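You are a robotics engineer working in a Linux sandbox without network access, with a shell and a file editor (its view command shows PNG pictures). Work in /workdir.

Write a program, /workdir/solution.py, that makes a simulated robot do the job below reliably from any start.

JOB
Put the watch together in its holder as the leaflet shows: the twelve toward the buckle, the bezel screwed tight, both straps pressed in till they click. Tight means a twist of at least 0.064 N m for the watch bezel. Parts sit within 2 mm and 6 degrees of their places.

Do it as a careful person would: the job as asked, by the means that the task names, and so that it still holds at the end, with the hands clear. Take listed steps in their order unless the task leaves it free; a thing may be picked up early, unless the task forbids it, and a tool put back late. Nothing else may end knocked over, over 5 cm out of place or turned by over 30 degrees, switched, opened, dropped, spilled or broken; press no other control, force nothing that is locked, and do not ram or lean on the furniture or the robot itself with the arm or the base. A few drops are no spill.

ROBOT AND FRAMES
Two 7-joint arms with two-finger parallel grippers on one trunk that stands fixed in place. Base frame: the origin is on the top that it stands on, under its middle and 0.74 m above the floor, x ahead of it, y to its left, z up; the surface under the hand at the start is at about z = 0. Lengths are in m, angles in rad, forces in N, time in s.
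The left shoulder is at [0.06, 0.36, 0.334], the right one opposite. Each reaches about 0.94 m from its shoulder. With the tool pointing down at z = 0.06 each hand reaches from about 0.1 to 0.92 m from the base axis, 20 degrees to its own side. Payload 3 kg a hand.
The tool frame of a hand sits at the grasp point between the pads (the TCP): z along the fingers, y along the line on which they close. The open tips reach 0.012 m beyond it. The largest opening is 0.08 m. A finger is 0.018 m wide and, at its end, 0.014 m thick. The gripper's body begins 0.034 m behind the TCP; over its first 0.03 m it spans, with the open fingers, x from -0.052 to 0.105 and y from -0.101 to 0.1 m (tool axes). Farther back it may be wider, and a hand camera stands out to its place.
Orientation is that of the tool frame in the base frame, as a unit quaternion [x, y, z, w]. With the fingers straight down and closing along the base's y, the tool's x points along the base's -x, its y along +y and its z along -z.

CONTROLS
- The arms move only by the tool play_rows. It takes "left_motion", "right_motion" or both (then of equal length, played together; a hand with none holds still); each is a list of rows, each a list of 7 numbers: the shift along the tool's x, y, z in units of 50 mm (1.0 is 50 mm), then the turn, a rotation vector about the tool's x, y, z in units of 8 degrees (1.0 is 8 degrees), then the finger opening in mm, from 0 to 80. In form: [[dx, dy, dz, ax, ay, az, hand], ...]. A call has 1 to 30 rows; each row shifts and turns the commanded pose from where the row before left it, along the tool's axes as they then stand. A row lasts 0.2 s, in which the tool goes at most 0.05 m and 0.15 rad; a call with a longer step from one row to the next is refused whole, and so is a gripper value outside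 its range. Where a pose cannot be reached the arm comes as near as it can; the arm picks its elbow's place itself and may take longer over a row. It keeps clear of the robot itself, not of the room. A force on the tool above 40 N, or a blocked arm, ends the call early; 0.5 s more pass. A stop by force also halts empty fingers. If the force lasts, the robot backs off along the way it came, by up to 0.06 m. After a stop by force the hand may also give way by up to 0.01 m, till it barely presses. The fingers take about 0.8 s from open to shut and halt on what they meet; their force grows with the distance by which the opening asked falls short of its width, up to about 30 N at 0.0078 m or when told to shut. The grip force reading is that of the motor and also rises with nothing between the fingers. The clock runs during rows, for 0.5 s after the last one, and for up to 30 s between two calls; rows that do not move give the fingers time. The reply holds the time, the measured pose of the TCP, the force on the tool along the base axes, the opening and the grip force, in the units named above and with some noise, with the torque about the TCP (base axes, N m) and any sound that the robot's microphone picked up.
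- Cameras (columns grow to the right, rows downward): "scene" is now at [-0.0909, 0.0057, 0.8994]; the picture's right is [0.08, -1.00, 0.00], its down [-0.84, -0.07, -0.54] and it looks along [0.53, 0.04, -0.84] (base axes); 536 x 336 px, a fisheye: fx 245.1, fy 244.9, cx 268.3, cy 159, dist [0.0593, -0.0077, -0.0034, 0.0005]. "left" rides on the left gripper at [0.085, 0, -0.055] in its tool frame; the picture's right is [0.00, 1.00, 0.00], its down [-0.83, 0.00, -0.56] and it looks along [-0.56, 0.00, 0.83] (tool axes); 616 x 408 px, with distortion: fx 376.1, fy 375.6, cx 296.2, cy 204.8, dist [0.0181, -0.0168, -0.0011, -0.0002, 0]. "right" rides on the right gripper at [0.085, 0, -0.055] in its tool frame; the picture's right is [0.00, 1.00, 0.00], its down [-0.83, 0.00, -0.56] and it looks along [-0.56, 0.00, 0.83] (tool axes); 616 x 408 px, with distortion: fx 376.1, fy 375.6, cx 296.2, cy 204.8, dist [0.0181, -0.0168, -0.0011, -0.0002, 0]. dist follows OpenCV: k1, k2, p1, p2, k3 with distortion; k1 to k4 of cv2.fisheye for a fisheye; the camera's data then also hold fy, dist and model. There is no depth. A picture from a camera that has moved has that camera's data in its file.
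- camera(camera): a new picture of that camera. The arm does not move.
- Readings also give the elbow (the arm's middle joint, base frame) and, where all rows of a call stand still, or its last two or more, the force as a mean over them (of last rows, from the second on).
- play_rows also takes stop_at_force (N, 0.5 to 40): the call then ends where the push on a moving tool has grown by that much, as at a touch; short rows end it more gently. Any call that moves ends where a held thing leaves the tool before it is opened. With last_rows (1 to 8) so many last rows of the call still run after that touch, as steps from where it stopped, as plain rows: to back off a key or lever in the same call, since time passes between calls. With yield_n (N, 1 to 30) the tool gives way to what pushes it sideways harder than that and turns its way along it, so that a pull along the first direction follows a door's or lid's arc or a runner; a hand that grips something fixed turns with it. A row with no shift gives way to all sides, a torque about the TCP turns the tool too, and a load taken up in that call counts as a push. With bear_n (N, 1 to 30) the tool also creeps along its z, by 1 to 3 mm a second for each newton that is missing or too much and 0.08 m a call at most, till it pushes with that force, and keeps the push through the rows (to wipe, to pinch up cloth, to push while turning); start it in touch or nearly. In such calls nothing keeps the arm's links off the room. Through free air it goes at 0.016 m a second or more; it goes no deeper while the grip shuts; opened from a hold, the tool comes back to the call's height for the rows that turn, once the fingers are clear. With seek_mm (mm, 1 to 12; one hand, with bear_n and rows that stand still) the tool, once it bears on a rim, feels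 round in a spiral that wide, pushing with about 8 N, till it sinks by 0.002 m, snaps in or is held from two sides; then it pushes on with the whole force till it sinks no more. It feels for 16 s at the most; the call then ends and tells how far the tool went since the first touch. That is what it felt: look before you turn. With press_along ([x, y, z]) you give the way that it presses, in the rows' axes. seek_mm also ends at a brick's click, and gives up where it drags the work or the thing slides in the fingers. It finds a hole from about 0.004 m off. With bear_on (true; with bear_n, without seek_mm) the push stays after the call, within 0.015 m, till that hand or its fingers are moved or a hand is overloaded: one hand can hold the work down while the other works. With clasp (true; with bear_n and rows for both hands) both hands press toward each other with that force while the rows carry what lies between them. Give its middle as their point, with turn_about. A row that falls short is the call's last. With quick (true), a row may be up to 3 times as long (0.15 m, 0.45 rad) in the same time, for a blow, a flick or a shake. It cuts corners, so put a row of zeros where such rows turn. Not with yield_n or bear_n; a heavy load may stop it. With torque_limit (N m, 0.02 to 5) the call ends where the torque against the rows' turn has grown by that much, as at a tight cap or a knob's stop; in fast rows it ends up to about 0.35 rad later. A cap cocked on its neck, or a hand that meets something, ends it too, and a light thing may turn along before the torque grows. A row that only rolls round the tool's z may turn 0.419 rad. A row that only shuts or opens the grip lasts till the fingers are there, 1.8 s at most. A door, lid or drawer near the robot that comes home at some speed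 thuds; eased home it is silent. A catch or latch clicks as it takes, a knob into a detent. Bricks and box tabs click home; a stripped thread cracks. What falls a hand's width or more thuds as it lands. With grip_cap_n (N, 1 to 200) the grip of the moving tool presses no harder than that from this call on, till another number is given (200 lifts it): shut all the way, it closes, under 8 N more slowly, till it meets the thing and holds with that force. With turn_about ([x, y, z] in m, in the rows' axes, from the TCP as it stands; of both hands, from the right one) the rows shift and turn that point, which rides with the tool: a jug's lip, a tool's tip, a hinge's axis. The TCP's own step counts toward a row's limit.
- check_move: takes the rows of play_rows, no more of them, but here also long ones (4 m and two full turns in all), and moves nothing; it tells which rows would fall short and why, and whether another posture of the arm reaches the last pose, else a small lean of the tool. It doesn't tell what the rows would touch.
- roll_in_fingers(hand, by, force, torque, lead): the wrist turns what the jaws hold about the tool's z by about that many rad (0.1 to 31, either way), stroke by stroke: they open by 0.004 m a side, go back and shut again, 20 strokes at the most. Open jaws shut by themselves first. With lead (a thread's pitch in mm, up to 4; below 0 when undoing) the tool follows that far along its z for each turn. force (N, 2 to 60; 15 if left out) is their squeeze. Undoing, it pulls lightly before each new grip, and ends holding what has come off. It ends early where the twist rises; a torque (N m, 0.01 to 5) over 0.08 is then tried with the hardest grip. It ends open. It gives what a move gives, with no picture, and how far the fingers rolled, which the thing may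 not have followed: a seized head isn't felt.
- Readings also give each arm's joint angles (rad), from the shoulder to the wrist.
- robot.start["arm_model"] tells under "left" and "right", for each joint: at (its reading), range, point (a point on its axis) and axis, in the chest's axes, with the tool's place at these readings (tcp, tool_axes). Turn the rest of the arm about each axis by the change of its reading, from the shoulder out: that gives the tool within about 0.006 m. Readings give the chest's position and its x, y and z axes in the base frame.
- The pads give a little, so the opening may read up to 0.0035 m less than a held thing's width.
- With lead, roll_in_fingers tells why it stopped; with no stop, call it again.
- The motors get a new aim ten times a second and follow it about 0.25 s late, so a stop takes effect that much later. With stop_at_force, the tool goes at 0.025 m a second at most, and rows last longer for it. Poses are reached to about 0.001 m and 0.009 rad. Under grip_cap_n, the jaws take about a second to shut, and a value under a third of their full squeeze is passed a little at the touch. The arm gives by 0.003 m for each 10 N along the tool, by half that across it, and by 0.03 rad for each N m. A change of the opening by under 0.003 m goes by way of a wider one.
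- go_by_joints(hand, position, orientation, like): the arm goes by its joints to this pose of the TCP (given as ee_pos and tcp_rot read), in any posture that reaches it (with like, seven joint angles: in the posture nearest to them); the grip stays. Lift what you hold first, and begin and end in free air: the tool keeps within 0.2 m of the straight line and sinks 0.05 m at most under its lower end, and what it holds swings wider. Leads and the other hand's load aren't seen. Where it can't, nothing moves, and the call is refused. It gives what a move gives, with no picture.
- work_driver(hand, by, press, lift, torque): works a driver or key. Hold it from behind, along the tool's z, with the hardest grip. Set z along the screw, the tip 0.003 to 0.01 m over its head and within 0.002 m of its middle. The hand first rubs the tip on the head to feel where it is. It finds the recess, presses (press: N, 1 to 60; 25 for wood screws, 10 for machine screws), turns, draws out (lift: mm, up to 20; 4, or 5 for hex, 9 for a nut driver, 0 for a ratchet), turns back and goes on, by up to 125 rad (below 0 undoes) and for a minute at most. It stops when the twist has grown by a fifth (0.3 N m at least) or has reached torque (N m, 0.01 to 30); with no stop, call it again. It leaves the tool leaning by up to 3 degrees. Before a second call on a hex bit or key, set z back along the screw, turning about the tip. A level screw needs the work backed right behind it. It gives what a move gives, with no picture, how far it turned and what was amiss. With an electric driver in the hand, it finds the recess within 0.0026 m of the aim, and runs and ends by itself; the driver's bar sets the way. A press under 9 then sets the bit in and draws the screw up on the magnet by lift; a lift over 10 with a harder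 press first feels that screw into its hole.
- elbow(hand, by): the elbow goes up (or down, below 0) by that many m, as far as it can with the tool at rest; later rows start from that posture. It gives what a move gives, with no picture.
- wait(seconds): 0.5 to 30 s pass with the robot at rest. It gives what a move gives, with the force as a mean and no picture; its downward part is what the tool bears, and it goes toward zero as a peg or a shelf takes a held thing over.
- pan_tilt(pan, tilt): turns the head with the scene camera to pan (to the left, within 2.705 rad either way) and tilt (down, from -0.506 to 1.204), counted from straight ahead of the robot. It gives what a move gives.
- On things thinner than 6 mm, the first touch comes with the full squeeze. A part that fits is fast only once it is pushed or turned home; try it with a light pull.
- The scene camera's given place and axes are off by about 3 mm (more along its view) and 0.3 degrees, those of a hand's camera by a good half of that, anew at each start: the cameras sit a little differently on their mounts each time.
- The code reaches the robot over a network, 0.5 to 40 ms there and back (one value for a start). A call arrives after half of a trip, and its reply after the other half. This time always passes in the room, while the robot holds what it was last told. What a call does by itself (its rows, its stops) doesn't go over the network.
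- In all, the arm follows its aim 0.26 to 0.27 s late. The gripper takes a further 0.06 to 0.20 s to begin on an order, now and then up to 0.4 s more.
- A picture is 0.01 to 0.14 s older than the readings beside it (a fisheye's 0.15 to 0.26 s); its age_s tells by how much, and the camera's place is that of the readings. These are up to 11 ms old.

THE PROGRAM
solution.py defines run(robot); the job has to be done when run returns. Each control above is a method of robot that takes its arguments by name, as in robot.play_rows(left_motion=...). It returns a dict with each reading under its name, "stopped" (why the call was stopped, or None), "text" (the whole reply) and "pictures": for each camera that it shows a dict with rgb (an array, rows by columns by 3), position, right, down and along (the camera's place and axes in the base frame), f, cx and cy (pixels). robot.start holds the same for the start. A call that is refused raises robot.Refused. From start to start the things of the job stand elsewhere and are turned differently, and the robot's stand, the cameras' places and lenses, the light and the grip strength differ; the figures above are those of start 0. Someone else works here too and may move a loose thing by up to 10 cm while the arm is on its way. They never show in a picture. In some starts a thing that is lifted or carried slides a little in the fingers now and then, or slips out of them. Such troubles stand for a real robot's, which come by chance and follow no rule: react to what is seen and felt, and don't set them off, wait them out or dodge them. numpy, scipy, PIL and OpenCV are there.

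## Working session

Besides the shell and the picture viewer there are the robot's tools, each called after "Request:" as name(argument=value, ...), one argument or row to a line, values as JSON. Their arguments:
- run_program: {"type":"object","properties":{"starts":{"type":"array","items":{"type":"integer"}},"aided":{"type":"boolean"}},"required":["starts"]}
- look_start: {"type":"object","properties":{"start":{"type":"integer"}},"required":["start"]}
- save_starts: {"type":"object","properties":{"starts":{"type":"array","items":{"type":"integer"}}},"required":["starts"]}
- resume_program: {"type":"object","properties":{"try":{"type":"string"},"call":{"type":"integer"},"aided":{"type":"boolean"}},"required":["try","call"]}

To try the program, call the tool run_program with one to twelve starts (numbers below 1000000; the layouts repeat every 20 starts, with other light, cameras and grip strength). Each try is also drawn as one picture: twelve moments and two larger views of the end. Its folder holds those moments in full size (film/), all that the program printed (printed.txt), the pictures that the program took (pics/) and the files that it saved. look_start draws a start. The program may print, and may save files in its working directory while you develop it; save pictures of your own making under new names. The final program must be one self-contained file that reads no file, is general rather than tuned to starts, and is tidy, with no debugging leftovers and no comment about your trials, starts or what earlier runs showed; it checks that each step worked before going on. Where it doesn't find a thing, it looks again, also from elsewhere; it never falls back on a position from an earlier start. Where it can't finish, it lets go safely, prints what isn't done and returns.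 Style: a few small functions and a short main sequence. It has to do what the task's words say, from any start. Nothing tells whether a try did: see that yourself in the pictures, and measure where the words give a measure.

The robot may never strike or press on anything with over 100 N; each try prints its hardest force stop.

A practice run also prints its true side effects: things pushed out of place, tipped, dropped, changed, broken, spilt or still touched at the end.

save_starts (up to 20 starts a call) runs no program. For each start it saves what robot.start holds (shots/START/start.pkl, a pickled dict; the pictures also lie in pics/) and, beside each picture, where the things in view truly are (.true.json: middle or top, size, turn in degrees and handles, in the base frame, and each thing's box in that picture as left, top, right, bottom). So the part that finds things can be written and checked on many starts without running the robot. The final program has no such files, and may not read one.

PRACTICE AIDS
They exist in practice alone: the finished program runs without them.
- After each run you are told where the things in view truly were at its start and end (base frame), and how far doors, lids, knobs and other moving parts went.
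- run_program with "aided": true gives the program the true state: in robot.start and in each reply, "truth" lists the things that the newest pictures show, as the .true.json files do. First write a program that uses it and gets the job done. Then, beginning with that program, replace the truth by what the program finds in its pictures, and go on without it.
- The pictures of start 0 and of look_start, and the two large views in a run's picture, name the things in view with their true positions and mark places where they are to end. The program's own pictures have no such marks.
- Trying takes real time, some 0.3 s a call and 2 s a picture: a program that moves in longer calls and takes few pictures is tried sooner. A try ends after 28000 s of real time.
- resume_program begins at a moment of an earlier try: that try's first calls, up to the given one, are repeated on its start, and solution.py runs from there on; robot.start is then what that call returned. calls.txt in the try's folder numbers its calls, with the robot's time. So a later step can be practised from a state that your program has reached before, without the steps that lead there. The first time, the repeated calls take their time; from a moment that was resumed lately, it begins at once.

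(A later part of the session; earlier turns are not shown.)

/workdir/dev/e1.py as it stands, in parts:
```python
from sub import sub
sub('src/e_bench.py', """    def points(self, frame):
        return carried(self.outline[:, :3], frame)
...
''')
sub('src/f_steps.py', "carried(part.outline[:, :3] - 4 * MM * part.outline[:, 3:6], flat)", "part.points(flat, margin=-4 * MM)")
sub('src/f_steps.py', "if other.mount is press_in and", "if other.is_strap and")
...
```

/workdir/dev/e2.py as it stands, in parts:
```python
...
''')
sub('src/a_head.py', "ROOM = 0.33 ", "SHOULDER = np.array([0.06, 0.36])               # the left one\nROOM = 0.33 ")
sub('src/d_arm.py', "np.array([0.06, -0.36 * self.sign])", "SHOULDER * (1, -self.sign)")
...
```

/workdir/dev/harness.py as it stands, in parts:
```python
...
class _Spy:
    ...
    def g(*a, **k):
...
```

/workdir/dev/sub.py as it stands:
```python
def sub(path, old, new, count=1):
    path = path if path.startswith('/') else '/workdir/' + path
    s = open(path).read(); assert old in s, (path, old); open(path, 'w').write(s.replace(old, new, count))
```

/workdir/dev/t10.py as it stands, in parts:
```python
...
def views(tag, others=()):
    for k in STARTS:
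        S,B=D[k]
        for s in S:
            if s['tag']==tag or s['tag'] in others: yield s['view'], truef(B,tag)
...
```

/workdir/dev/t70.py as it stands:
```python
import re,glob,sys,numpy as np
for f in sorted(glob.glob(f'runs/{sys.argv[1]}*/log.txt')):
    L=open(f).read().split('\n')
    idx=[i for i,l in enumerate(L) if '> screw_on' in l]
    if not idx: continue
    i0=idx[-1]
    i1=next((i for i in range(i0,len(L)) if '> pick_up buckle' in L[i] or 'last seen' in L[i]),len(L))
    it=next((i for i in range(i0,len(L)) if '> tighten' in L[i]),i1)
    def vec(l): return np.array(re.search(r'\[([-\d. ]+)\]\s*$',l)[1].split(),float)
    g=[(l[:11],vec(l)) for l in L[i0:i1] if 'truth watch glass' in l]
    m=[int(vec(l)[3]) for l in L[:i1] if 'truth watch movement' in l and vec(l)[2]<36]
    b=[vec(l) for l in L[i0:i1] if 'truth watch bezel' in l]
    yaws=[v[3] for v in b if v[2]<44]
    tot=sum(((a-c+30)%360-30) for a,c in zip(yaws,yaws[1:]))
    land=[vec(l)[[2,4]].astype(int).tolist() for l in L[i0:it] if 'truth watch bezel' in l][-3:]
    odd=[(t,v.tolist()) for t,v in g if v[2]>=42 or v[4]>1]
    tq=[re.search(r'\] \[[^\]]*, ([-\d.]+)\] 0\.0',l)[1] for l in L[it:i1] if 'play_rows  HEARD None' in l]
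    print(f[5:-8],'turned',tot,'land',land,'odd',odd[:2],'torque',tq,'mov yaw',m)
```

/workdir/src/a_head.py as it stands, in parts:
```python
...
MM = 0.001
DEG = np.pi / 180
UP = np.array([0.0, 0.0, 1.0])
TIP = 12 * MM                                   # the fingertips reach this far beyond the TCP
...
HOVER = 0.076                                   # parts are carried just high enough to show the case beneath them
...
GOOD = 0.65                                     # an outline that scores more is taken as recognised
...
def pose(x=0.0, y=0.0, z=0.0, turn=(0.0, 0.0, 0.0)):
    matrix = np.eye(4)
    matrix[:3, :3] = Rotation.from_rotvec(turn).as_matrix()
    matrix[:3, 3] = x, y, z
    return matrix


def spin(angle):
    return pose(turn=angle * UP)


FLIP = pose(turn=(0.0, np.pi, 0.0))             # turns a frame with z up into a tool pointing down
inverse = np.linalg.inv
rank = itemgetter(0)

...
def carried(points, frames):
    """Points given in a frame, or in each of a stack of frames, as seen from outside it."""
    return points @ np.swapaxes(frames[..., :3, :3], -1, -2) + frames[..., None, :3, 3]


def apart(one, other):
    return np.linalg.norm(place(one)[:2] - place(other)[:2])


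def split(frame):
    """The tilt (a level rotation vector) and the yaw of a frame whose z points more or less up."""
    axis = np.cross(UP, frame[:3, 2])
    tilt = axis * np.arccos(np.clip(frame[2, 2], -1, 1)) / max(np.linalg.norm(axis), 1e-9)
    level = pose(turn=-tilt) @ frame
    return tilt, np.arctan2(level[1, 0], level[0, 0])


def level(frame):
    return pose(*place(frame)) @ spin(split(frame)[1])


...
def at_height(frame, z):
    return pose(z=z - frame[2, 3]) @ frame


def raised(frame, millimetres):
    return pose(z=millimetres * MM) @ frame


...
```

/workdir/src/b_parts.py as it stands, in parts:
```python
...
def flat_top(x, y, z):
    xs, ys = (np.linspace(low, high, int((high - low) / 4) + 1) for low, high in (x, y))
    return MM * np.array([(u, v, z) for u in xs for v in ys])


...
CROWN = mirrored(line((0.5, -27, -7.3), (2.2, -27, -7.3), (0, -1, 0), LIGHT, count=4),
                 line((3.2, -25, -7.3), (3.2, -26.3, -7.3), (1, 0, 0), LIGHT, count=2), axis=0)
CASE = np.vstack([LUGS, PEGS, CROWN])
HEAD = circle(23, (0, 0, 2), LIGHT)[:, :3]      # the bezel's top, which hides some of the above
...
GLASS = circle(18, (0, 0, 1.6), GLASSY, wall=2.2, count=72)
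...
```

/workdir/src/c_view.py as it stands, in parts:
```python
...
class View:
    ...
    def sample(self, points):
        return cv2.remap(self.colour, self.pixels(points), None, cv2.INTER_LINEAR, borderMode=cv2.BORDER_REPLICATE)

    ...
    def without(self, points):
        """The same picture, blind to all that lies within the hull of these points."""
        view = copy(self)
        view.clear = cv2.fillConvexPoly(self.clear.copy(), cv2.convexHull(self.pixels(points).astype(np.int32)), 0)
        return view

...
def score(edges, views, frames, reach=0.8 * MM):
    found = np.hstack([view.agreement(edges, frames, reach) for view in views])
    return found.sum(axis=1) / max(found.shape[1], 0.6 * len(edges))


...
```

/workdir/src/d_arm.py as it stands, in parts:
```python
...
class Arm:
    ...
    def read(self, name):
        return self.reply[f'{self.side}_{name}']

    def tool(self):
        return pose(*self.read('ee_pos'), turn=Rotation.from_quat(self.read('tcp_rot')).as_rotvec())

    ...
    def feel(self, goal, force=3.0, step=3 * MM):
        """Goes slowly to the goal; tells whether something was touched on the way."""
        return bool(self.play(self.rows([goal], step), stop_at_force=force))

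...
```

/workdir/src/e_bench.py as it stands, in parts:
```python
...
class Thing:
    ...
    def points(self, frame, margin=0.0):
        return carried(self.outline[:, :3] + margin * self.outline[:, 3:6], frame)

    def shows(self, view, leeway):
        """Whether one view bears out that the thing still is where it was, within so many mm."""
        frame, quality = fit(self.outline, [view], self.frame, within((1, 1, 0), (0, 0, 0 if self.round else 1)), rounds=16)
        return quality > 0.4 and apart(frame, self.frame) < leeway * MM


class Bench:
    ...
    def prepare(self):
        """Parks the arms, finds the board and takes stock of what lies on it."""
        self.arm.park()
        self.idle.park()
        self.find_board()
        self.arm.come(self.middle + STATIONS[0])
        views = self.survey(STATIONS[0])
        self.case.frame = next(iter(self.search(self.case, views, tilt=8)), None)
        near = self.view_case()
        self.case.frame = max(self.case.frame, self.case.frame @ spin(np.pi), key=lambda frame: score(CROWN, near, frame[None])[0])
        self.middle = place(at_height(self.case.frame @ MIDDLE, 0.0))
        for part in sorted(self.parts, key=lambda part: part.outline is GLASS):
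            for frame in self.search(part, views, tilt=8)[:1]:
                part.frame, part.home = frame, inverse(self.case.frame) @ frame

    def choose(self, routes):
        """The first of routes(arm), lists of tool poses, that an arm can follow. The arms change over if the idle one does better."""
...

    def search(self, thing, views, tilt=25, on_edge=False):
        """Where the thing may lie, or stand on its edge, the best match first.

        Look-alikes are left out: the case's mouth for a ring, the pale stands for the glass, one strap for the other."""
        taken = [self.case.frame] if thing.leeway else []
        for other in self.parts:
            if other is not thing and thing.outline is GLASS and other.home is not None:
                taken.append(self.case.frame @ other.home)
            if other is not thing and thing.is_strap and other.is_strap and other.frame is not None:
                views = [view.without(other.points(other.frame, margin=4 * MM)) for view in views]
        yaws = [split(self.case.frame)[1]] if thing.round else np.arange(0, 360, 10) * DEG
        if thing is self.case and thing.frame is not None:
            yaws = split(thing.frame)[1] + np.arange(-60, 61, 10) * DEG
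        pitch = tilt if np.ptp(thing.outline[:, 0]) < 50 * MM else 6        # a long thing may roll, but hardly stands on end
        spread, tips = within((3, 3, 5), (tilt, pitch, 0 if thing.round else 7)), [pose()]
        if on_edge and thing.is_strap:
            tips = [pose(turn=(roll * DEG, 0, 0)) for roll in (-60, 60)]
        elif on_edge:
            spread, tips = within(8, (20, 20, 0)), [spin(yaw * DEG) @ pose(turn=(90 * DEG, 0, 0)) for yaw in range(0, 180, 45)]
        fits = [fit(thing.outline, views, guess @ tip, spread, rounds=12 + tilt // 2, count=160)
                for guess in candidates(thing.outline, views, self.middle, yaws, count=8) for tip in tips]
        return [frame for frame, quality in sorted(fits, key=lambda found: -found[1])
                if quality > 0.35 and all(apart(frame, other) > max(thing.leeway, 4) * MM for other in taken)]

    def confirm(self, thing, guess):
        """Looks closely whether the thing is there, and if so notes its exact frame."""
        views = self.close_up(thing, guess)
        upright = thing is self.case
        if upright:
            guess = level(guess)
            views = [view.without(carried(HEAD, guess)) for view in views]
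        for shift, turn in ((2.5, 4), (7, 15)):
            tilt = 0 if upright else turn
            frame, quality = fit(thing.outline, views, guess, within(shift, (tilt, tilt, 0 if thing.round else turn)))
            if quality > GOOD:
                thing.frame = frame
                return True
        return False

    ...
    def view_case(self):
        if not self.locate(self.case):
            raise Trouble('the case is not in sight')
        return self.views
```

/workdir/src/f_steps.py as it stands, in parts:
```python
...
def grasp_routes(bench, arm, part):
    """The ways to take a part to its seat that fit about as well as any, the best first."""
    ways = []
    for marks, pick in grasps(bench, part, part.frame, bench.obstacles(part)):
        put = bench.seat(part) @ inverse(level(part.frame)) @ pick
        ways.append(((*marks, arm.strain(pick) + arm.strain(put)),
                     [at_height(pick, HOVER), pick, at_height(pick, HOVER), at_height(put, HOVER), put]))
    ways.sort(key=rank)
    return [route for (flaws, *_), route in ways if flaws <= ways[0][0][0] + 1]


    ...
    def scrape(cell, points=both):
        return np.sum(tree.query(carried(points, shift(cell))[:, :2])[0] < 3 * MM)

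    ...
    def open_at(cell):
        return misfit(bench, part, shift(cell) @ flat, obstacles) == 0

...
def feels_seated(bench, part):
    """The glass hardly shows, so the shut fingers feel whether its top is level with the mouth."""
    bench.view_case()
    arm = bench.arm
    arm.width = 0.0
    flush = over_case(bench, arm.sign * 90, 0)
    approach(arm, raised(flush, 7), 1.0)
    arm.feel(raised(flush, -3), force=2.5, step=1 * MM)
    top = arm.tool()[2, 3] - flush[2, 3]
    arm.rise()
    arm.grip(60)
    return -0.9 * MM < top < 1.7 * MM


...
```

```bash
cd /workdir; cp -r src dev/src_v7; cd dev; cat > e71.py <<'EOF'
from sub import sub
sub('src/e_bench.py','''    def search(self, thing, views, tilt=25, on_edge=False):
        """Where the thing may lie, or stand on its edge, the best match first.

        Look-alikes are left out: the case's mouth for a ring, the pale stands for the glass, one strap for the other."""
        taken = [self.case.frame] if thing.leeway else []
        for other in self.parts:
            if other is not thing and thing.outline is GLASS and other.home is not None:
                taken.append(self.case.frame @ other.home)
            if other is not thing and thing.is_strap and other.is_strap and other.frame is not None:
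''','''    def mistaken(self, thing, frame):
        """Whether a match is only a look-alike: one of the other parts' pale stands for the glass."""
        stands = [self.case.frame @ other.home for other in self.parts if other is not thing and other.home is not None]
        return thing.outline is GLASS and any(apart(frame, stand) < 6 * MM and frame[2, 3] < stand[2, 3] - 2.5 * MM for stand in stands)

    def search(self, thing, views, tilt=25, on_edge=False):
        """Where the thing may lie, or stand on its edge, the best match first.

        Look-alikes are left out: the case's mouth for a ring, the pale stands for the glass, one strap for the other."""
        taken = [self.case.frame] if thing.leeway else []
        for other in self.parts:
            if other is not thing and thing.outline is GLASS and other.home is not None:
                taken.append(self.case.frame @ other.home)
            if other is not thing and thing.is_strap and other.is_strap and other.frame is not None:
''')
EOF
cd ..; grep -hE "fit GLASS \[.*q=(0\.[6-9]|1)" runs/07*/log.txt runs/06*/log.txt runs/05*/log.txt | wc -l
python - <<'EOF'
import re,glob,numpy as np
# every accepted GLASS fit that is not at the true glass: where was it relative to the case?
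for f in sorted(glob.glob('/workdir/runs/0[4-7]*/log.txt')):
    L=open(f).read().split('\n'); g=None; c=None; seen=set()
    for l in L:
        if 'truth watch glass' in l: g=np.array(re.search(r'\[([-\d. ]+)\]\s*$',l)[1].split(),float)
        m=re.search(r'fit CASE \[(.*?)\] q=([\d.]+)',l)
        if m and float(m[2])>0.65: c=np.array(m[1].split(),float)
        m=re.search(r'fit GLASS \[(.*?)\] q=([\d.]+)',l)
        if m and float(m[2])>0.6 and g is not None and c is not None:
            v=np.array(m[1].split(),float)
            if np.hypot(*(v[:2]-g[:2]))>6:
                k=tuple(np.round((v[:2]-c[:2])/8))
                if k not in seen: print(f[14:-8],np.round(v[:2]-c[:2]-(50,0)),v[2:5],m[2],'true',np.round(g[:2]-c[:2]-(50,0)),g[2:])
                seen.add(k)
EOF
```

```text
179
071_start249 [  15. -100.] [15.  26.6  1.1] 0.90 true [5. 1.] [ 19. -91. 149.]
071_start249 [  15. -100.] [15.3 31.3 -2. ] 0.89 true [5. 1.] [ 19. -91. 149.]
071_start256 [-50.   0.] [37.  -1.1  1.3] 1.00 true [-20.  -2.] [ 25. -90.  62.]
071_start256 [  13. -102.] [ 12.9 -42.4  32.4] 0.61 true [-20.  -3.] [ 25. -90.  62.]
071_start256 [ 14. -99.] [ 17.8 -25.5   1.1] 0.84 true [-20.  -3.] [ 25. -90.  62.]
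071_start259 [  14. -100.] [18.  -0.5 -6.4] 0.81 true [2. 1.] [ 18. -90.  27.]
071_start259 [ 15. -99.] [17.3 -9.6 -1.1] 0.81 true [2. 0.] [ 18. -92.  27.]
```

```bash
cd /workdir; python dev/t70.py 070 | sed 's/land.*torque/torque/'; python dev/t70.py 062 | sed 's/land.*torque/torque/'; cat runs/071_start244/printed.txt; grep -E "movement|DIAL|fit CASE" runs/071_start244/log.txt | cut -c1-170 | head -50
```

```text
070_start222 turned 722.0 torque ['0.05', '0.13'] mov yaw [-88, -86, -87]
070_start223 turned 721.0 torque ['0.05', '0.17'] mov yaw [-89]
070_start224 turned 721.0 torque ['0.05', '0.25'] mov yaw [-91]
070_start225 turned 721.0 torque ['0.16', '0.16'] mov yaw [-90, -92, -90, -92]
070_start226 turned 721.0 torque ['-0.01', '0.05'] mov yaw [-89, -87, -89]
070_start227 turned 721.0 torque ['0.02', '0.08'] mov yaw [-90, -88, -90, -87, -89]
070_start229 turned 721.0 torque ['-0.01', '0.26'] mov yaw [-115, -89, -91]
070_start230 turned 721.0 torque ['0.05', '0.17'] mov yaw [-115, -90]
070_start231 turned 721.0 torque ['-0.01', '0.19'] mov yaw [-91, -93, -91, -94]
070_start232 turned 721.0 torque ['0.1', '0.23'] mov yaw [-115, -90, -92, -89, -91]
070_start235 turned 721.0 torque ['0.1', '0.05'] mov yaw [-90]
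070_start239 turned 722.0 torque ['0.06', '0.22'] mov yaw [-115, -89, -91, -89, -91, -90, -88, -91]
062_start212 turned 722.0 torque ['0.1', '0.26'] mov yaw [-115, -91, -93]
062_start215 turned 722.0 torque ['0.05', '0.21'] mov yaw [-89]
062_start216 turned 721.0 torque ['0.17', '0.17'] mov yaw [-115, -88, -90, -88, -90]
062_start217 turned 721.0 torque ['0.19', '0.2'] mov yaw [-115, -91, -90, -90, -92, -89, -91]
062_start218 turned 721.0 torque ['0.04', '0.22'] mov yaw [-90, -88, -90]
062_start219 turned 721.0 torque ['0.02', '0.12'] mov yaw [-115, -90]
062_start220 turned 721.0 torque ['0.05', '0.2'] mov yaw [-91, -93]
062_start221 turned 721.0 torque ['0.05', '0.12'] mov yaw [-90, -92, -90, -92, -90, -92]
062_start222 turned 461.0 torque ['0.16', '0.13'] mov yaw [-91]
062_start228 turned 721.0 torque ['0.01', '0.11'] mov yaw [-91]
062_start233 turned 721.0 torque ['0.08', '0.22'] mov yaw [-115, -90, -88, -91]
062_start234 turned 721.0 torque ['0.14', '0.21'] mov yaw [-115, -89, -91, -89, -91, -89, -91]
DROP movement
movement: it slipped out of the fingers
DROP glass
glass: it slipped out of the fingers
The watch is together.
calls 259 robot s 355 real s 573
[ 16   22s]   fit CASE [138.1  49.9  40.9   0.    0.  -89.9] q=0.93 moved [ 0.1  0.4  0.4] [ 0.   0.   0.1] q0=0.90
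[ 16   22s] > search movement
[ 32   44s]         truth movement spacer ring [144. 213.  36. -90.   0.]
[ 33   46s]         truth movement spacer ring [143. 214.  70. -90.   0.]
[ 34   48s]         truth movement spacer ring [ 139.   51.   69. -100.    0.]
[ 35   48s]   fit CASE [138.1  50.   40.9   0.    0.  -89.7] q=0.85 moved [-0.   0.1  0. ] [ 0.   0.   0.3] q0=0.85
[ 36   50s]         truth movement spacer ring [ 139.   49.   56. -100.    1.]
[ 37   51s]         truth movement spacer ring [ 137.   51.   53. -100.    0.]
[ 41   55s]         truth movement spacer ring [ 139.   49.   49. -100.    0.]
[ 44   58s]         truth movement spacer ring [138.  50.  34. -99.   0.]
[ 51   63s]   fit CASE [138.   49.8  41.    0.    0.  -89.9] q=0.94 moved [-0.1 -0.1  0.1] [ 0.  0. -0.] q0=0.94
[ 56   66s]   fit DIAL [ 203.2  150.3   22.6    1.4    0.2 -115.2] q=0.96 moved [ 0.9  0.   1. ] [ 0.2 -1.4  0.3] q0=0.81
[ 56   66s] > pick_up movement
[ 59   68s]   fit DIAL [ 203.1  150.5   22.6    1.4    0.2 -115. ] q=0.95 moved [-0.   0.2  0. ] [ 0.  -0.   0.1] q0=0.95
[ 64   77s]         truth watch movement [ 203.  151.   36. -115.    0.]
[ 64   77s] > drop_in movement
[ 65   78s]         truth watch movement [ 205.  150.   67. -115.    0.]
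[ 66   81s]         truth watch movement [138.  49.  35. -94.   0.]
[ 66   81s] DROP movement [136.1  49.   77.2  -1.2  -1.2  90. ]
[ 68   85s] > looks_seated movement
[ 74   89s]   fit CASE [138.2  50.   40.7   0.    0.  -90. ] q=0.94 moved [ 0.1  0.3 -0.4] [ 0.   0.  -0.1] q0=0.93
[ 74   89s]   fit DIAL_INSET [138.1  50.1  31.4   0.    0.  -93.4] q=0.88 moved [-0.1  0.  -0.3] [ 0.   0.  -3.4] q0=0.87
[ 89  106s]   fit CASE [137.9  50.   40.7   0.    0.  -89.8] q=0.87 moved [-0.2 -0.1  0. ] [ 0.   0.   0.2] q0=0.85
[102  117s]   fit CASE [137.9  49.8  41.1   0.    0.  -89.9] q=0.94 moved [-0.2 -0.2  0.4] [ 0.   0.   0.1] q0=0.93
[128  146s]   fit CASE [137.8  49.8  41.    0.    0.  -90. ] q=0.93 moved [-0.2  0.  -0.1] [ 0.  0. -0.] q0=0.92
[140  158s]   fit CASE [137.9  50.   40.8   0.    0.  -89.9] q=0.92 moved [ 0.1  0.2 -0.1] [ 0.  0.  0.] q0=0.93
[173  201s]   fit CASE [138.   49.9  40.9   0.    0.  -89.9] q=0.94 moved [ 0.1 -0.   0.1] [ 0.  0.  0.] q0=0.94
[202  240s]   fit CASE [137.8  50.4  40.9   0.    0.  -90.3] q=0.88 moved [-0.2  0.5  0. ] [ 0.   0.  -0.4] q0=0.84
[218  264s]         truth watch movement [138.  51.  34. -95.   0.]
[225  279s]         truth watch movement [138.  49.  34. -95.   0.]
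[257  347s]   fit CASE [138.1  49.9  40.9   0.    0.  -90.6] q=0.88 moved [ 0.1 -0.1  0. ] [ 0.   0.  -0.7] q0=0.87
   watch movement: [138.  50.  34. -95.   0.]
   movement spacer ring: [138.  50.  34. -99.   0.]
```

```bash
cd /workdir/dev; cat > e71.py <<'EOF'
from sub import sub
sub('src/e_bench.py','''    def search(self, thing, views, tilt=25, on_edge=False):
        """Where the thing may lie, or stand on its edge, the best match first.

        Look-alikes are left out: the case's mouth for a ring, the pale stands for the glass, one strap for the other."""
        taken = [self.case.frame] if thing.leeway else []
        for other in self.parts:
            if other is not thing and thing.outline is GLASS and other.home is not None:
                taken.append(self.case.frame @ other.home)
            if other is not thing and thing.is_strap and other.is_strap and other.frame is not None:
''','''    def is_stand(self, thing, frame):
        """Whether a match for the glass is only the pale stand of another part."""
        stands = [self.case.frame @ other.home for other in self.parts if other is not thing and other.home is not None]
        return thing.outline is GLASS and any(apart(frame, stand) < 6 * MM for stand in stands)

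    def search(self, thing, views, tilt=25, on_edge=False):
        """Where the thing may lie, or stand on its edge, the best match first.

        Look-alikes are left out: the case's mouth for a ring, a stand for the glass, one strap for the other."""
        for other in self.parts:
            if other is not thing and thing.is_strap and other.is_strap and other.frame is not None:
''')
EOF
grep -n "taken" ../src/e_bench.py
```

```text
153:        taken = [self.case.frame] if thing.leeway else []
156:                taken.append(self.case.frame @ other.home)
171:                if quality > 0.35 and all(apart(frame, other) > max(thing.leeway, 4) * MM for other in taken)]
```

```bash
cd /workdir/dev; cat > e71.py <<'EOF'
from sub import sub
sub('src/e_bench.py','''    def search(self, thing, views, tilt=25, on_edge=False):
        """Where the thing may lie, or stand on its edge, the best match first.

        Look-alikes are left out: the case's mouth for a ring, the pale stands for the glass, one strap for the other."""
        taken = [self.case.frame] if thing.leeway else []
        for other in self.parts:
            if other is not thing and thing.outline is GLASS and other.home is not None:
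                taken.append(self.case.frame @ other.home)
            if other is not thing and thing.is_strap and other.is_strap and other.frame is not None:
''','''    def decoys(self, thing):
        """The pale stands of the other parts may pass for the glass."""
        others = [other for other in self.parts if thing.outline is GLASS and other is not thing and other.home is not None]
        return [self.case.frame @ other.home for other in others]

    def search(self, thing, views, tilt=25, on_edge=False):
        """Where the thing may lie, or stand on its edge, the best match first.

        Look-alikes are left out: the case's mouth for a ring, a stand for the glass, one strap for the other."""
        taken = self.decoys(thing) + ([self.case.frame] if thing.leeway else [])
        for other in self.parts:
            if other is not thing and thing.is_strap and other.is_strap and other.frame is not None:
''')
sub('src/e_bench.py','''            if quality > GOOD:
                thing.frame = frame''','''            if quality > GOOD and all(apart(frame, decoy) > 4 * MM for decoy in self.decoys(thing)):
                thing.frame = frame''')
sub('src/f_steps.py','''    arm.feel(raised(flush, -3), force=2.5, step=1 * MM)
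    top = arm.tool()[2, 3] - flush[2, 3]''','''    touched = arm.feel(raised(flush, -3), force=2.5, step=1 * MM)
    top = arm.tool()[2, 3] - flush[2, 3]''')
sub('src/f_steps.py','''    return -0.9 * MM < top < 1.7 * MM''','''    return touched and -0.25 * MM < top < 1.7 * MM''')
EOF
python e71.py; cd ..; cat runs/071_start250/printed.txt | uniq -c; python dev/t66.py 071_start250; grep -E "truth (watch board|dial rim)|40 N" runs/071_start250/log.txt | cut -c1-140
```

```text
      1 DROP dial rim
      1 dial rim: it slipped out of the fingers
      1 Stopped: experiment timed out.
      1 The hand could not be drawn back: experiment timed out.
      1 Not done: dial rim, glass, bezel, buckle strap, long strap.
      1 calls 928 robot s 1261 real s 1507
== /workdir/runs/071_start250
[ 27   34s] > pick_up spacer ring             
[ 60   66s] > pick_up movement                
[ 88   95s] > pick_up dial rim                
[100  112s] DROP dial rim [237.4 152.3  75.6  -1.6   0.2  89.8]
[108  120s] > nudge dial rim                  [268. 134.  24. -95.  57.]
[151  174s] > drag dial rim                   [268. 134.  24. -95.  57.]
[191  237s] > nudge dial rim                  [ 267.   89.  296.   89.   73.]
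[236  316s] > nudge dial rim                  [ 266.   87.  298.   88.   72.]
[298  420s] > nudge dial rim                  [  82.   54.    1.    6.  180.]
[363  510s] > nudge dial rim                  [  82.   54.    1.    6.  180.]
[432  600s] > nudge dial rim                  [  82.   54.    1.    6.  180.]
[504  696s] > nudge dial rim                  [  82.   54.    1.    6.  180.]
[560  775s] > nudge dial rim                  [  82.   54.    1.    6.  180.]
[621  859s] > nudge dial rim                  [  82.   54.    1.    6.  180.]
[681  939s] > nudge dial rim                  [  82.   54.    1.    6.  180.]
[742 1020s] > nudge dial rim                  [  82.   54.    1.    6.  180.]
[799 1094s] > nudge dial rim                  [  82.   54.    1.    6.  180.]
[855 1169s] > nudge dial rim                  [  82.   54.    1.    6.  180.]
[927 1261s] > nudge dial rim                  [  82.   54.    1.    6.  180.]
[ 97  106s]         truth dial rim [302.  50.  26. -90.   5.]
[ 98  108s]         truth dial rim [303.  49.  36. -90.   5.]
[ 99  109s]         truth dial rim [303.  49.  70. -90.   5.]
[100  112s]         truth dial rim [268. 134.  24. -95.  57.]
[157  192s]         truth dial rim [277.  74.  27. -93.  74.]
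[157  192s]         truth watch board [288. 148.  18. -90.   0.]
[158  195s]         truth dial rim [275.  51.  27. -93.  74.]
[158  195s]         truth watch board [292. 138.  18. -90.   0.]
[159  196s]         truth dial rim [276.  49.  72. -93.  74.]
[160  198s]         truth dial rim [277.  49.  87. -93.  74.]
[162  201s]         truth dial rim [286. 161.  85.  -1.  74.]
[164  202s]         truth dial rim [185. 160.  91.  -1.  74.]
[167  204s]         truth dial rim [319. 106.  84.  -1.  74.]
[169  206s]         truth dial rim [224. 106.  86.  -1.  74.]
[171  212s]         truth dial rim [224. 103. 198.  -1.  74.]
[173  215s]         truth dial rim [ 355.  210.  246.   89.   74.]
[175  217s]         truth dial rim [ 358.   92.  247.   89.   74.]
[178  222s]         truth dial rim [ 316.  329.  246.   90.   74.]
[180  224s]         truth dial rim [ 318.  211.  246.   89.   74.]
[183  228s]         truth dial rim [ 313.   89.  246.   89.   74.]
[185  230s]         truth dial rim [314. -30. 249.  89.  73.]
[188  235s]         truth dial rim [ 267.  206.  298.   89.   74.]
[190  237s]         truth dial rim [ 267.   89.  296.   89.   73.]
[193  243s]         truth dial rim [ 290.  151.   88.    0.   74.]
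[195  244s]         truth dial rim [191. 153.  85.  -1.  73.]
[197  247s]         truth dial rim [235. 130.  67. -46.  73.]
[198  248s]         truth dial rim [236. 132.  66. -46.  73.]
[199  249s]         truth dial rim [238. 133.  60. -46.  74.]
[200  251s]         truth dial rim [236. 132.  55. -46.  73.]
[203  264s]         truth dial rim [236. 132.  86. -46.  73.]
[204  267s]         truth dial rim [ 249.  134.   66.   44.   73.]
[205  268s]         truth dial rim [ 249.  132.   66.   44.   73.]
[206  270s]         truth dial rim [ 248.  132.   61.   44.   73.]
[207  271s]         truth dial rim [ 248.  133.   55.   44.   73.]
[210  284s]         truth dial rim [ 249.  133.   86.   43.   73.]
[212  286s]         truth dial rim [289. 149.  87.  -2.  73.]
[214  287s]         truth dial rim [189. 148.  88.  -2.  73.]
[216  290s]         truth dial rim [190. 150. 196.  -2.  73.]
[218  294s]         truth dial rim [ 356.  210.  245.   88.   73.]
[220  295s]         truth dial rim [ 355.   88.  247.   88.   72.]
[223  301s]         truth dial rim [ 317.  331.  244.   88.   72.]
[225  302s]         truth dial rim [ 316.  210.  249.   88.   72.]
[228  307s]         truth dial rim [ 317.   90.  246.   88.   72.]
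[230  309s]         truth dial rim [317. -33. 247.  88.  72.]
[233  314s]         truth dial rim [ 268.  211.  295.   88.   72.]
[235  316s]         truth dial rim [ 266.   87.  298.   88.   72.]
[238  323s]         truth dial rim [290. 150.  85.  -2.  72.]
[240  325s]         truth dial rim [189. 149.  85.  -2.  72.]
[242  327s]         truth dial rim [238. 133.  66. -47.  72.]
[244  330s]         truth dial rim [236. 132.  59. -47.  72.]
[245  331s]         truth dial rim [236. 133.  55. -47.  72.]
[248  344s]         truth dial rim [237. 131.  85. -47.  72.]
[249  349s]         truth dial rim [ 249.  135.   66.   42.   72.]
[250  350s]         truth dial rim [ 248.  133.   66.   42.   72.]
[251  352s]         truth dial rim [ 248.  132.   60.   42.   72.]
[252  353s]         truth dial rim [ 248.  132.   55.   42.   72.]
[255  366s]         truth dial rim [ 247.  131.   85.   42.   72.]
[257  368s]         truth dial rim [289. 151.  87.  -3.  73.]
[259  369s]         truth dial rim [189. 150.  87.  -3.  73.]
[261  372s]         truth dial rim [  82.   54.    1.    6.  180.]
```

View /workdir/runs/071_start250/film.png

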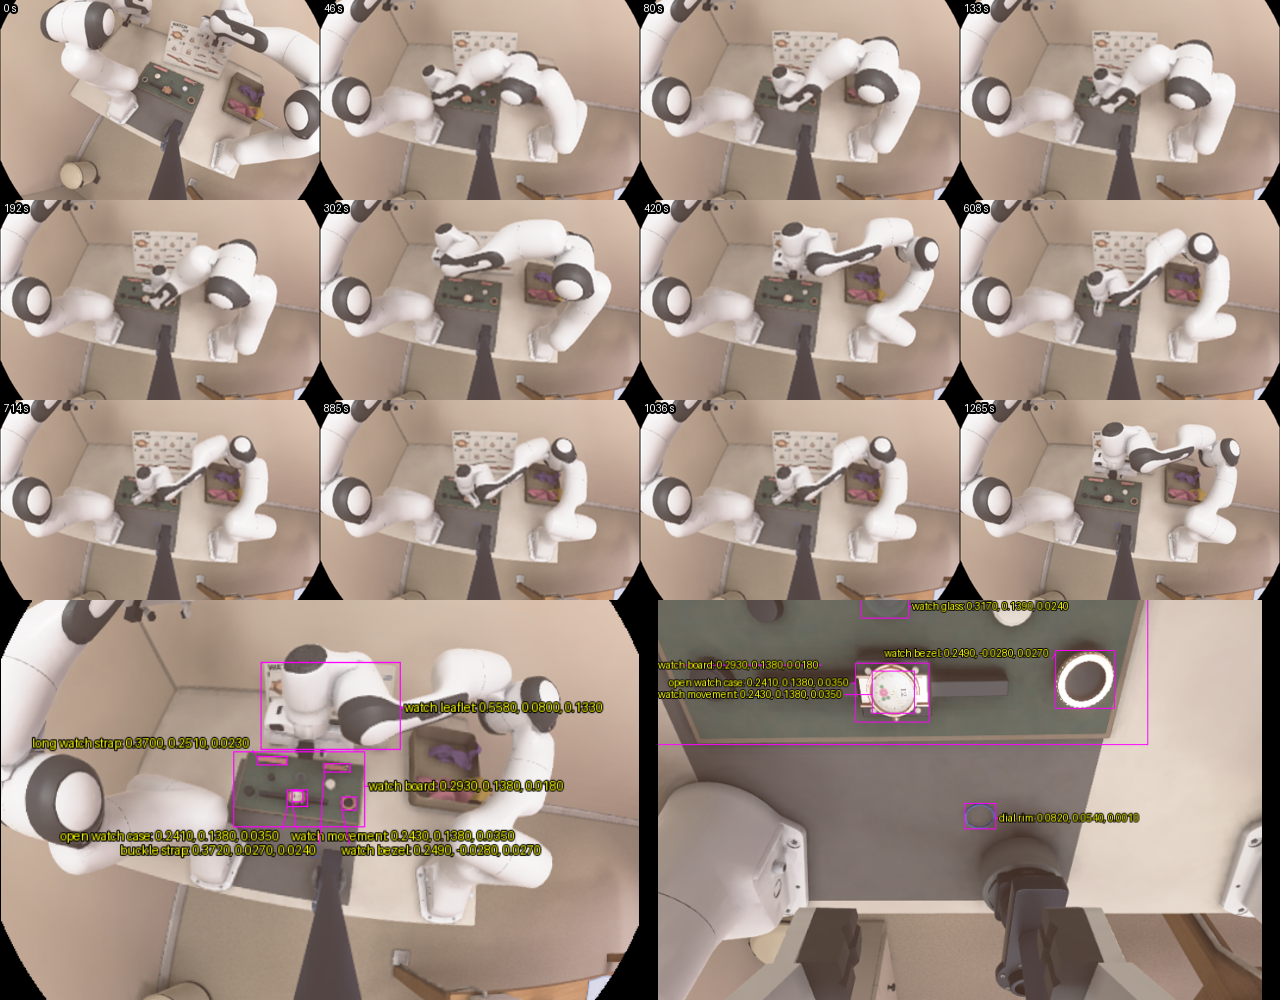

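```bash
cd /workdir; python - <<'EOF'
import glob,re,collections
tot=collections.Counter()
for f in sorted(glob.glob('runs/0[3-7]*/printed.txt')):
    L=open(f).read().split('\n')
    nat=[l for i,l in enumerate(L) if 'slipped' in l and not (i and 'DROP' in L[i-1])]
    tot[f[5:8]]+=1
    if nat: print(f[5:-12],[l.split(':')[0] for l in nat])
print(tot)
EOF
awk 'length>130' src/*.py | wc -l; awk '{print length}' src/*.py | sort -n | tail -3; python -m pyflakes --version 2>/dev/null
```

```text
030_start21 ['buckle strap']
030_start22 ['long strap']
031_start25 ['Stopped']
037_start11 ['buckle strap']
037_start17 ['buckle strap']
042_start17 ['buckle strap']
043_start40 ['buckle strap', 'buckle strap']
043_start54 ['long strap']
046_start54 ["    raise Trouble('it slipped out of the fingers')", '<run_path>.Trouble']
047_start54 ['long strap']
049_start60 ['buckle strap']
057_start83 ['long strap']
057_start99 ['long strap']
059_start99 ['long strap']
060_start204 ['dial rim', 'bezel', 'bezel', 'bezel']
062_start217 ['bezel', 'bezel']
063_start219 ['Stopped it slipped out of the fingers']
065_start201 ['bezel']
065_start205 ['bezel']
065_start216 ['bezel']
065_start222 ['bezel']
070_start227 ['long strap']
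071_start240 ['glass', 'bezel']
071_start246 ['dial rim']
071_start256 ['dial rim']
Counter({'060': 12, '062': 12, '070': 12, '071': 12, '037': 10, '043': 8, '057': 6, '059': 6, '061': 6, '031': 4, '034': 4, '051': 4, '052': 4, '063': 4, '064': 4, '065': 4, '030': 2, '045': 2, '046': 2, '047': 2, '049': 2, '050': 2, '053': 2, '054': 2, '032': 1, '033': 1, '035': 1, '036': 1, '038': 1, '039': 1, '040': 1, '041': 1, '042': 1, '044': 1, '048': 1, '055': 1, '056': 1, '058': 1, '066': 1, '067': 1, '068': 1, '069': 1})
20
141
142
153
```

```bash
cd /workdir; awk 'length>130 {print FILENAME":"FNR": "length": "$0}' src/*.py; python - <<'EOF'
import ast,re
s=''.join(open(f'/workdir/src/{n}.py').read() for n in ('a_head','b_parts','c_view','d_arm','e_bench','f_steps','g_main'))
t=ast.parse(s)
names=set()
for n in ast.walk(t):
    if isinstance(n,(ast.FunctionDef,ast.ClassDef)): names.add(n.name)
    if isinstance(n,(ast.Import,ast.ImportFrom)): names|={a.asname or a.name for a in n.names}
for n in t.body:
    if isinstance(n,ast.Assign): names|={x.id for x in n.targets if isinstance(x,ast.Name)}
print([n for n in names if len(re.findall(r'\b'+n+r'\b',s))<2])
EOF
```

```text
src/b_parts.py:74: 139: BOARD_EDGE = np.vstack([flat_top((x, x), (-56, 156), -33) for x in (-206, 206)] + [flat_top((-206, 206), (y, y), -33) for y in (-56, 156)])
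src/c_view.py:57: 134:         inside, outside = (self.sample(carried(spots[shown], frames)) for spots in (points - reach * normals, feet + reach * normals))
src/c_view.py:61: 131:         """Over a level grid of points, the way a contrast rises (as complex numbers); strong and weak edges count nearly alike."""
src/e_bench.py:97: 131:         self.case.frame = max(self.case.frame, self.case.frame @ spin(np.pi), key=lambda frame: score(CROWN, near, frame[None])[0])
src/e_bench.py:104: 134:         """The first of routes(arm), lists of tool poses, that an arm can follow. The arms change over if the idle one does better."""
src/f_steps.py:12: 133:     """By how many mm the open fingers would reach into the obstacles, or the gripper's body into them, the leaflet or a shoulder."""
src/f_steps.py:23: 137:     """Tool poses that take the part as it lies at this frame, each after its rank; the first figure tells how badly it fits (0 is well).
src/f_steps.py:25: 133:     The fingers point down and close level. On a stand they may lean away from the leaflet; for a slanting part they reach deeper."""
src/f_steps.py:86: 138:     """Carries the part over its seat; gives the tool pose that seats it, from a fresh look at the case and at the part in the fingers."""
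src/f_steps.py:91: 136:     if not bench.case.shows(views[0].without(part.points(arm.tool() @ part.held)).without(carried(HEAD, bench.case.frame)), leeway=1.2):
src/f_steps.py:155: 140:             if len(path) > 3 and not scrape((x, y)) and all(open_at((x + i, y + j)) for i, j in ((0, 0), (2, 0), (-2, 0), (0, 1), (0, -1))):
src/f_steps.py:175: 141:     tools = [middle @ pose(y=side * MM) @ spin(turn * DEG) @ FLIP @ pose(z=-TIP) for side in (0, 5, -5, 9, -9) for turn in (90, 270, 0, 180)]
src/f_steps.py:191: 131:             sweep = [flat @ pose(end + way * x * MM, side * MM) @ spin(turn * DEG) @ FLIP @ pose(z=-TIP) for x in (-22, 0, 22, 46)]
src/f_steps.py:193: 137:     over, low, end = bench.choose(lambda arm: [[at_height(sweep[0], HOVER), sweep[0], sweep[-1]] for _, sweep in sorted(ways, key=rank)])
src/f_steps.py:218: 132:     holds = [pose(*np.multiply(grip, MM), turn=turn * DEG * UP) @ FLIP @ pose(z=-TIP) for grip in part.grips for turn in part.turns]
src/f_steps.py:337: 142:     start, end = bench.choose(lambda arm: [[over_case(bench, arm.sign * middle + yaw, -1) for yaw in (70, -70)] for middle in (90, 120, 150)])
src/f_steps.py:361: 132:     """For a strap that has not clicked at the first push: feels for the gap, slides it to and fro under pressure, then eases it."""
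src/f_steps.py:371: 133:     """Presses the rolled end down between the lugs till it clicks. That takes a square hold, so a strap is first laid on its bar."""
src/g_main.py:8: 139:     strap = dict(mount=press_in, check=is_clicked, mend=topple, grips=[(x, 0, -4) for x in (24, 40, 10, 68, 83)], width=20, turns=(0, 180))
src/g_main.py:15: 153:         Thing('bezel', BEZEL, round_top(22), BEZEL, pose(z=-5 * MM), screw_on, is_tight, tighten, leeway=1.5, round=True, grips=[(0, 0, 3.3)], width=47),
['run']
```

```bash
cd /workdir/dev; cat > e72.py <<'EOF'
from sub import sub
sub('src/b_parts.py','''for x in (-206, 206)] + [flat_top((-206, 206)''','''for x in (-206, 206)]
                       + [flat_top((-206, 206)''')
sub('src/c_view.py','''        inside, outside = (self.sample(carried(spots[shown], frames)) for spots in (points - reach * normals, feet + reach * normals))
''','''        inside = self.sample(carried((points - reach * normals)[shown], frames))
        outside = self.sample(carried((feet + reach * normals)[shown], frames))
''')
sub('src/c_view.py','''the way a contrast rises (as complex numbers); strong and weak edges count nearly alike.''','''the way a contrast rises (as complex numbers); weak edges count nearly in full.''')
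sub('src/e_bench.py','''        near = self.view_case()
        self.case.frame = max(self.case.frame, self.case.frame @ spin(np.pi), key=lambda frame: score(CROWN, near, frame[None])[0])
''','''        near = self.view_case()
        either_way = self.case.frame, self.case.frame @ spin(np.pi)
        self.case.frame = max(either_way, key=lambda frame: score(CROWN, near, frame[None])[0])
''')
sub('src/e_bench.py','''that an arm can follow. The arms change over if the idle one does better.''','''that an arm can follow. The idle arm takes over if it does better.''')
sub('src/f_steps.py','''By how many mm the open fingers would reach into the obstacles, or the gripper's body into them, the leaflet or a shoulder.''','''By how many mm the open fingers would reach into the obstacles, or the hand into the board, the leaflet or a shoulder.''')
sub('src/f_steps.py','''    """Tool poses that take the part as it lies at this frame, each after its rank; the first figure tells how badly it fits (0 is well).

    The fingers point down and close level. On a stand they may lean away from the leaflet; for a slanting part they reach deeper."""''','''    """Tool poses that take the part as it lies at this frame, each after its rank, whose first figure counts its flaws.

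    The fingers point down and close level. On a stand they may lean away from the leaflet; for a slanting part they go deeper."""''')
sub('src/f_steps.py','''gives the tool pose that seats it, from a fresh look at the case and at the part in the fingers.''','''gives the tool pose that seats it, from a fresh look at the case and at the held part.''')
sub('src/f_steps.py','''    if not bench.case.shows(views[0].without(part.points(arm.tool() @ part.held)).without(carried(HEAD, bench.case.frame)), leeway=1.2):
''','''    bare = views[0].without(part.points(arm.tool() @ part.held)).without(carried(HEAD, bench.case.frame))
    if not bench.case.shows(bare, leeway=1.2):
''')
sub('src/f_steps.py','''            if len(path) > 3 and not scrape((x, y)) and all(open_at((x + i, y + j)) for i, j in ((0, 0), (2, 0), (-2, 0), (0, 1), (0, -1))):
''','''            around = (x, y), (x + 2, y), (x - 2, y), (x, y + 1), (x, y - 1)
            if len(path) > 3 and not scrape((x, y)) and all(map(open_at, around)):
''')
sub('src/f_steps.py','''@ FLIP @ pose(z=-TIP) for side in (0, 5, -5, 9, -9) for turn''','''@ TIPS for side in (0, 5, -5, 9, -9) for turn''')
sub('src/f_steps.py','''spin(turn * DEG) @ FLIP @ pose(z=-TIP) for x in''','''spin(turn * DEG) @ TIPS for x in''')
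sub('src/f_steps.py','''turn=turn * DEG * UP) @ FLIP @ pose(z=-TIP) for grip''','''turn=turn * DEG * UP) @ TIPS for grip''')
sub('src/a_head.py','''inverse = np.linalg.inv
''','''TIPS = FLIP @ pose(z=-TIP)                      # the same, with the fingertips at the frame's origin
inverse = np.linalg.inv
''')
sub('src/f_steps.py','''    over, low, end = bench.choose(lambda arm: [[at_height(sweep[0], HOVER), sweep[0], sweep[-1]] for _, sweep in sorted(ways, key=rank)])
''','''    ways.sort(key=rank)
    over, low, end = bench.choose(lambda arm: [[at_height(sweep[0], HOVER), sweep[0], sweep[-1]] for _, sweep in ways])
''')
sub('src/f_steps.py','''for yaw in (70, -70)] for middle in (90, 120, 150)])''','''for yaw in (70, -70)]
                                           for middle in (90, 120, 150)])''')
sub('src/f_steps.py','''For a strap that has not clicked at the first push: feels for the gap, slides it to and fro under pressure, then eases it.''','''For a strap that has not clicked at once: feels for the gap, slides it to and fro under pressure, then eases it.''')
sub('src/f_steps.py','''till it clicks. That takes a square hold, so a strap is first laid on its bar.''','''till it clicks. For a square hold, the strap is first laid on its bar.''')
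sub('src/g_main.py','''    strap = dict(mount=press_in, check=is_clicked, mend=topple, grips=[(x, 0, -4) for x in (24, 40, 10, 68, 83)], width=20, turns=(0, 180))
''','''    threaded = dict(mount=screw_on, check=is_tight, mend=tighten, leeway=1.5)
    strap = dict(mount=press_in, check=is_clicked, mend=topple, width=20, turns=(0, 180),
                 grips=[(x, 0, -4) for x in (24, 40, 10, 68, 83)])
''')
sub('src/g_main.py','''pose(z=-5 * MM), screw_on, is_tight, tighten, leeway=1.5, round=True, grips=[(0, 0, 3.3)], width=47),''','''pose(z=-5 * MM), round=True, grips=[(0, 0, 3.3)], width=47, **threaded),''')
EOF
python e72.py; cd ..; awk 'length>130 {print FILENAME":"FNR": "length": "$0}' src/*.py; ./build.sh final; cp solution.py dev/final_1.py
```

```text
1171 solution.py
```

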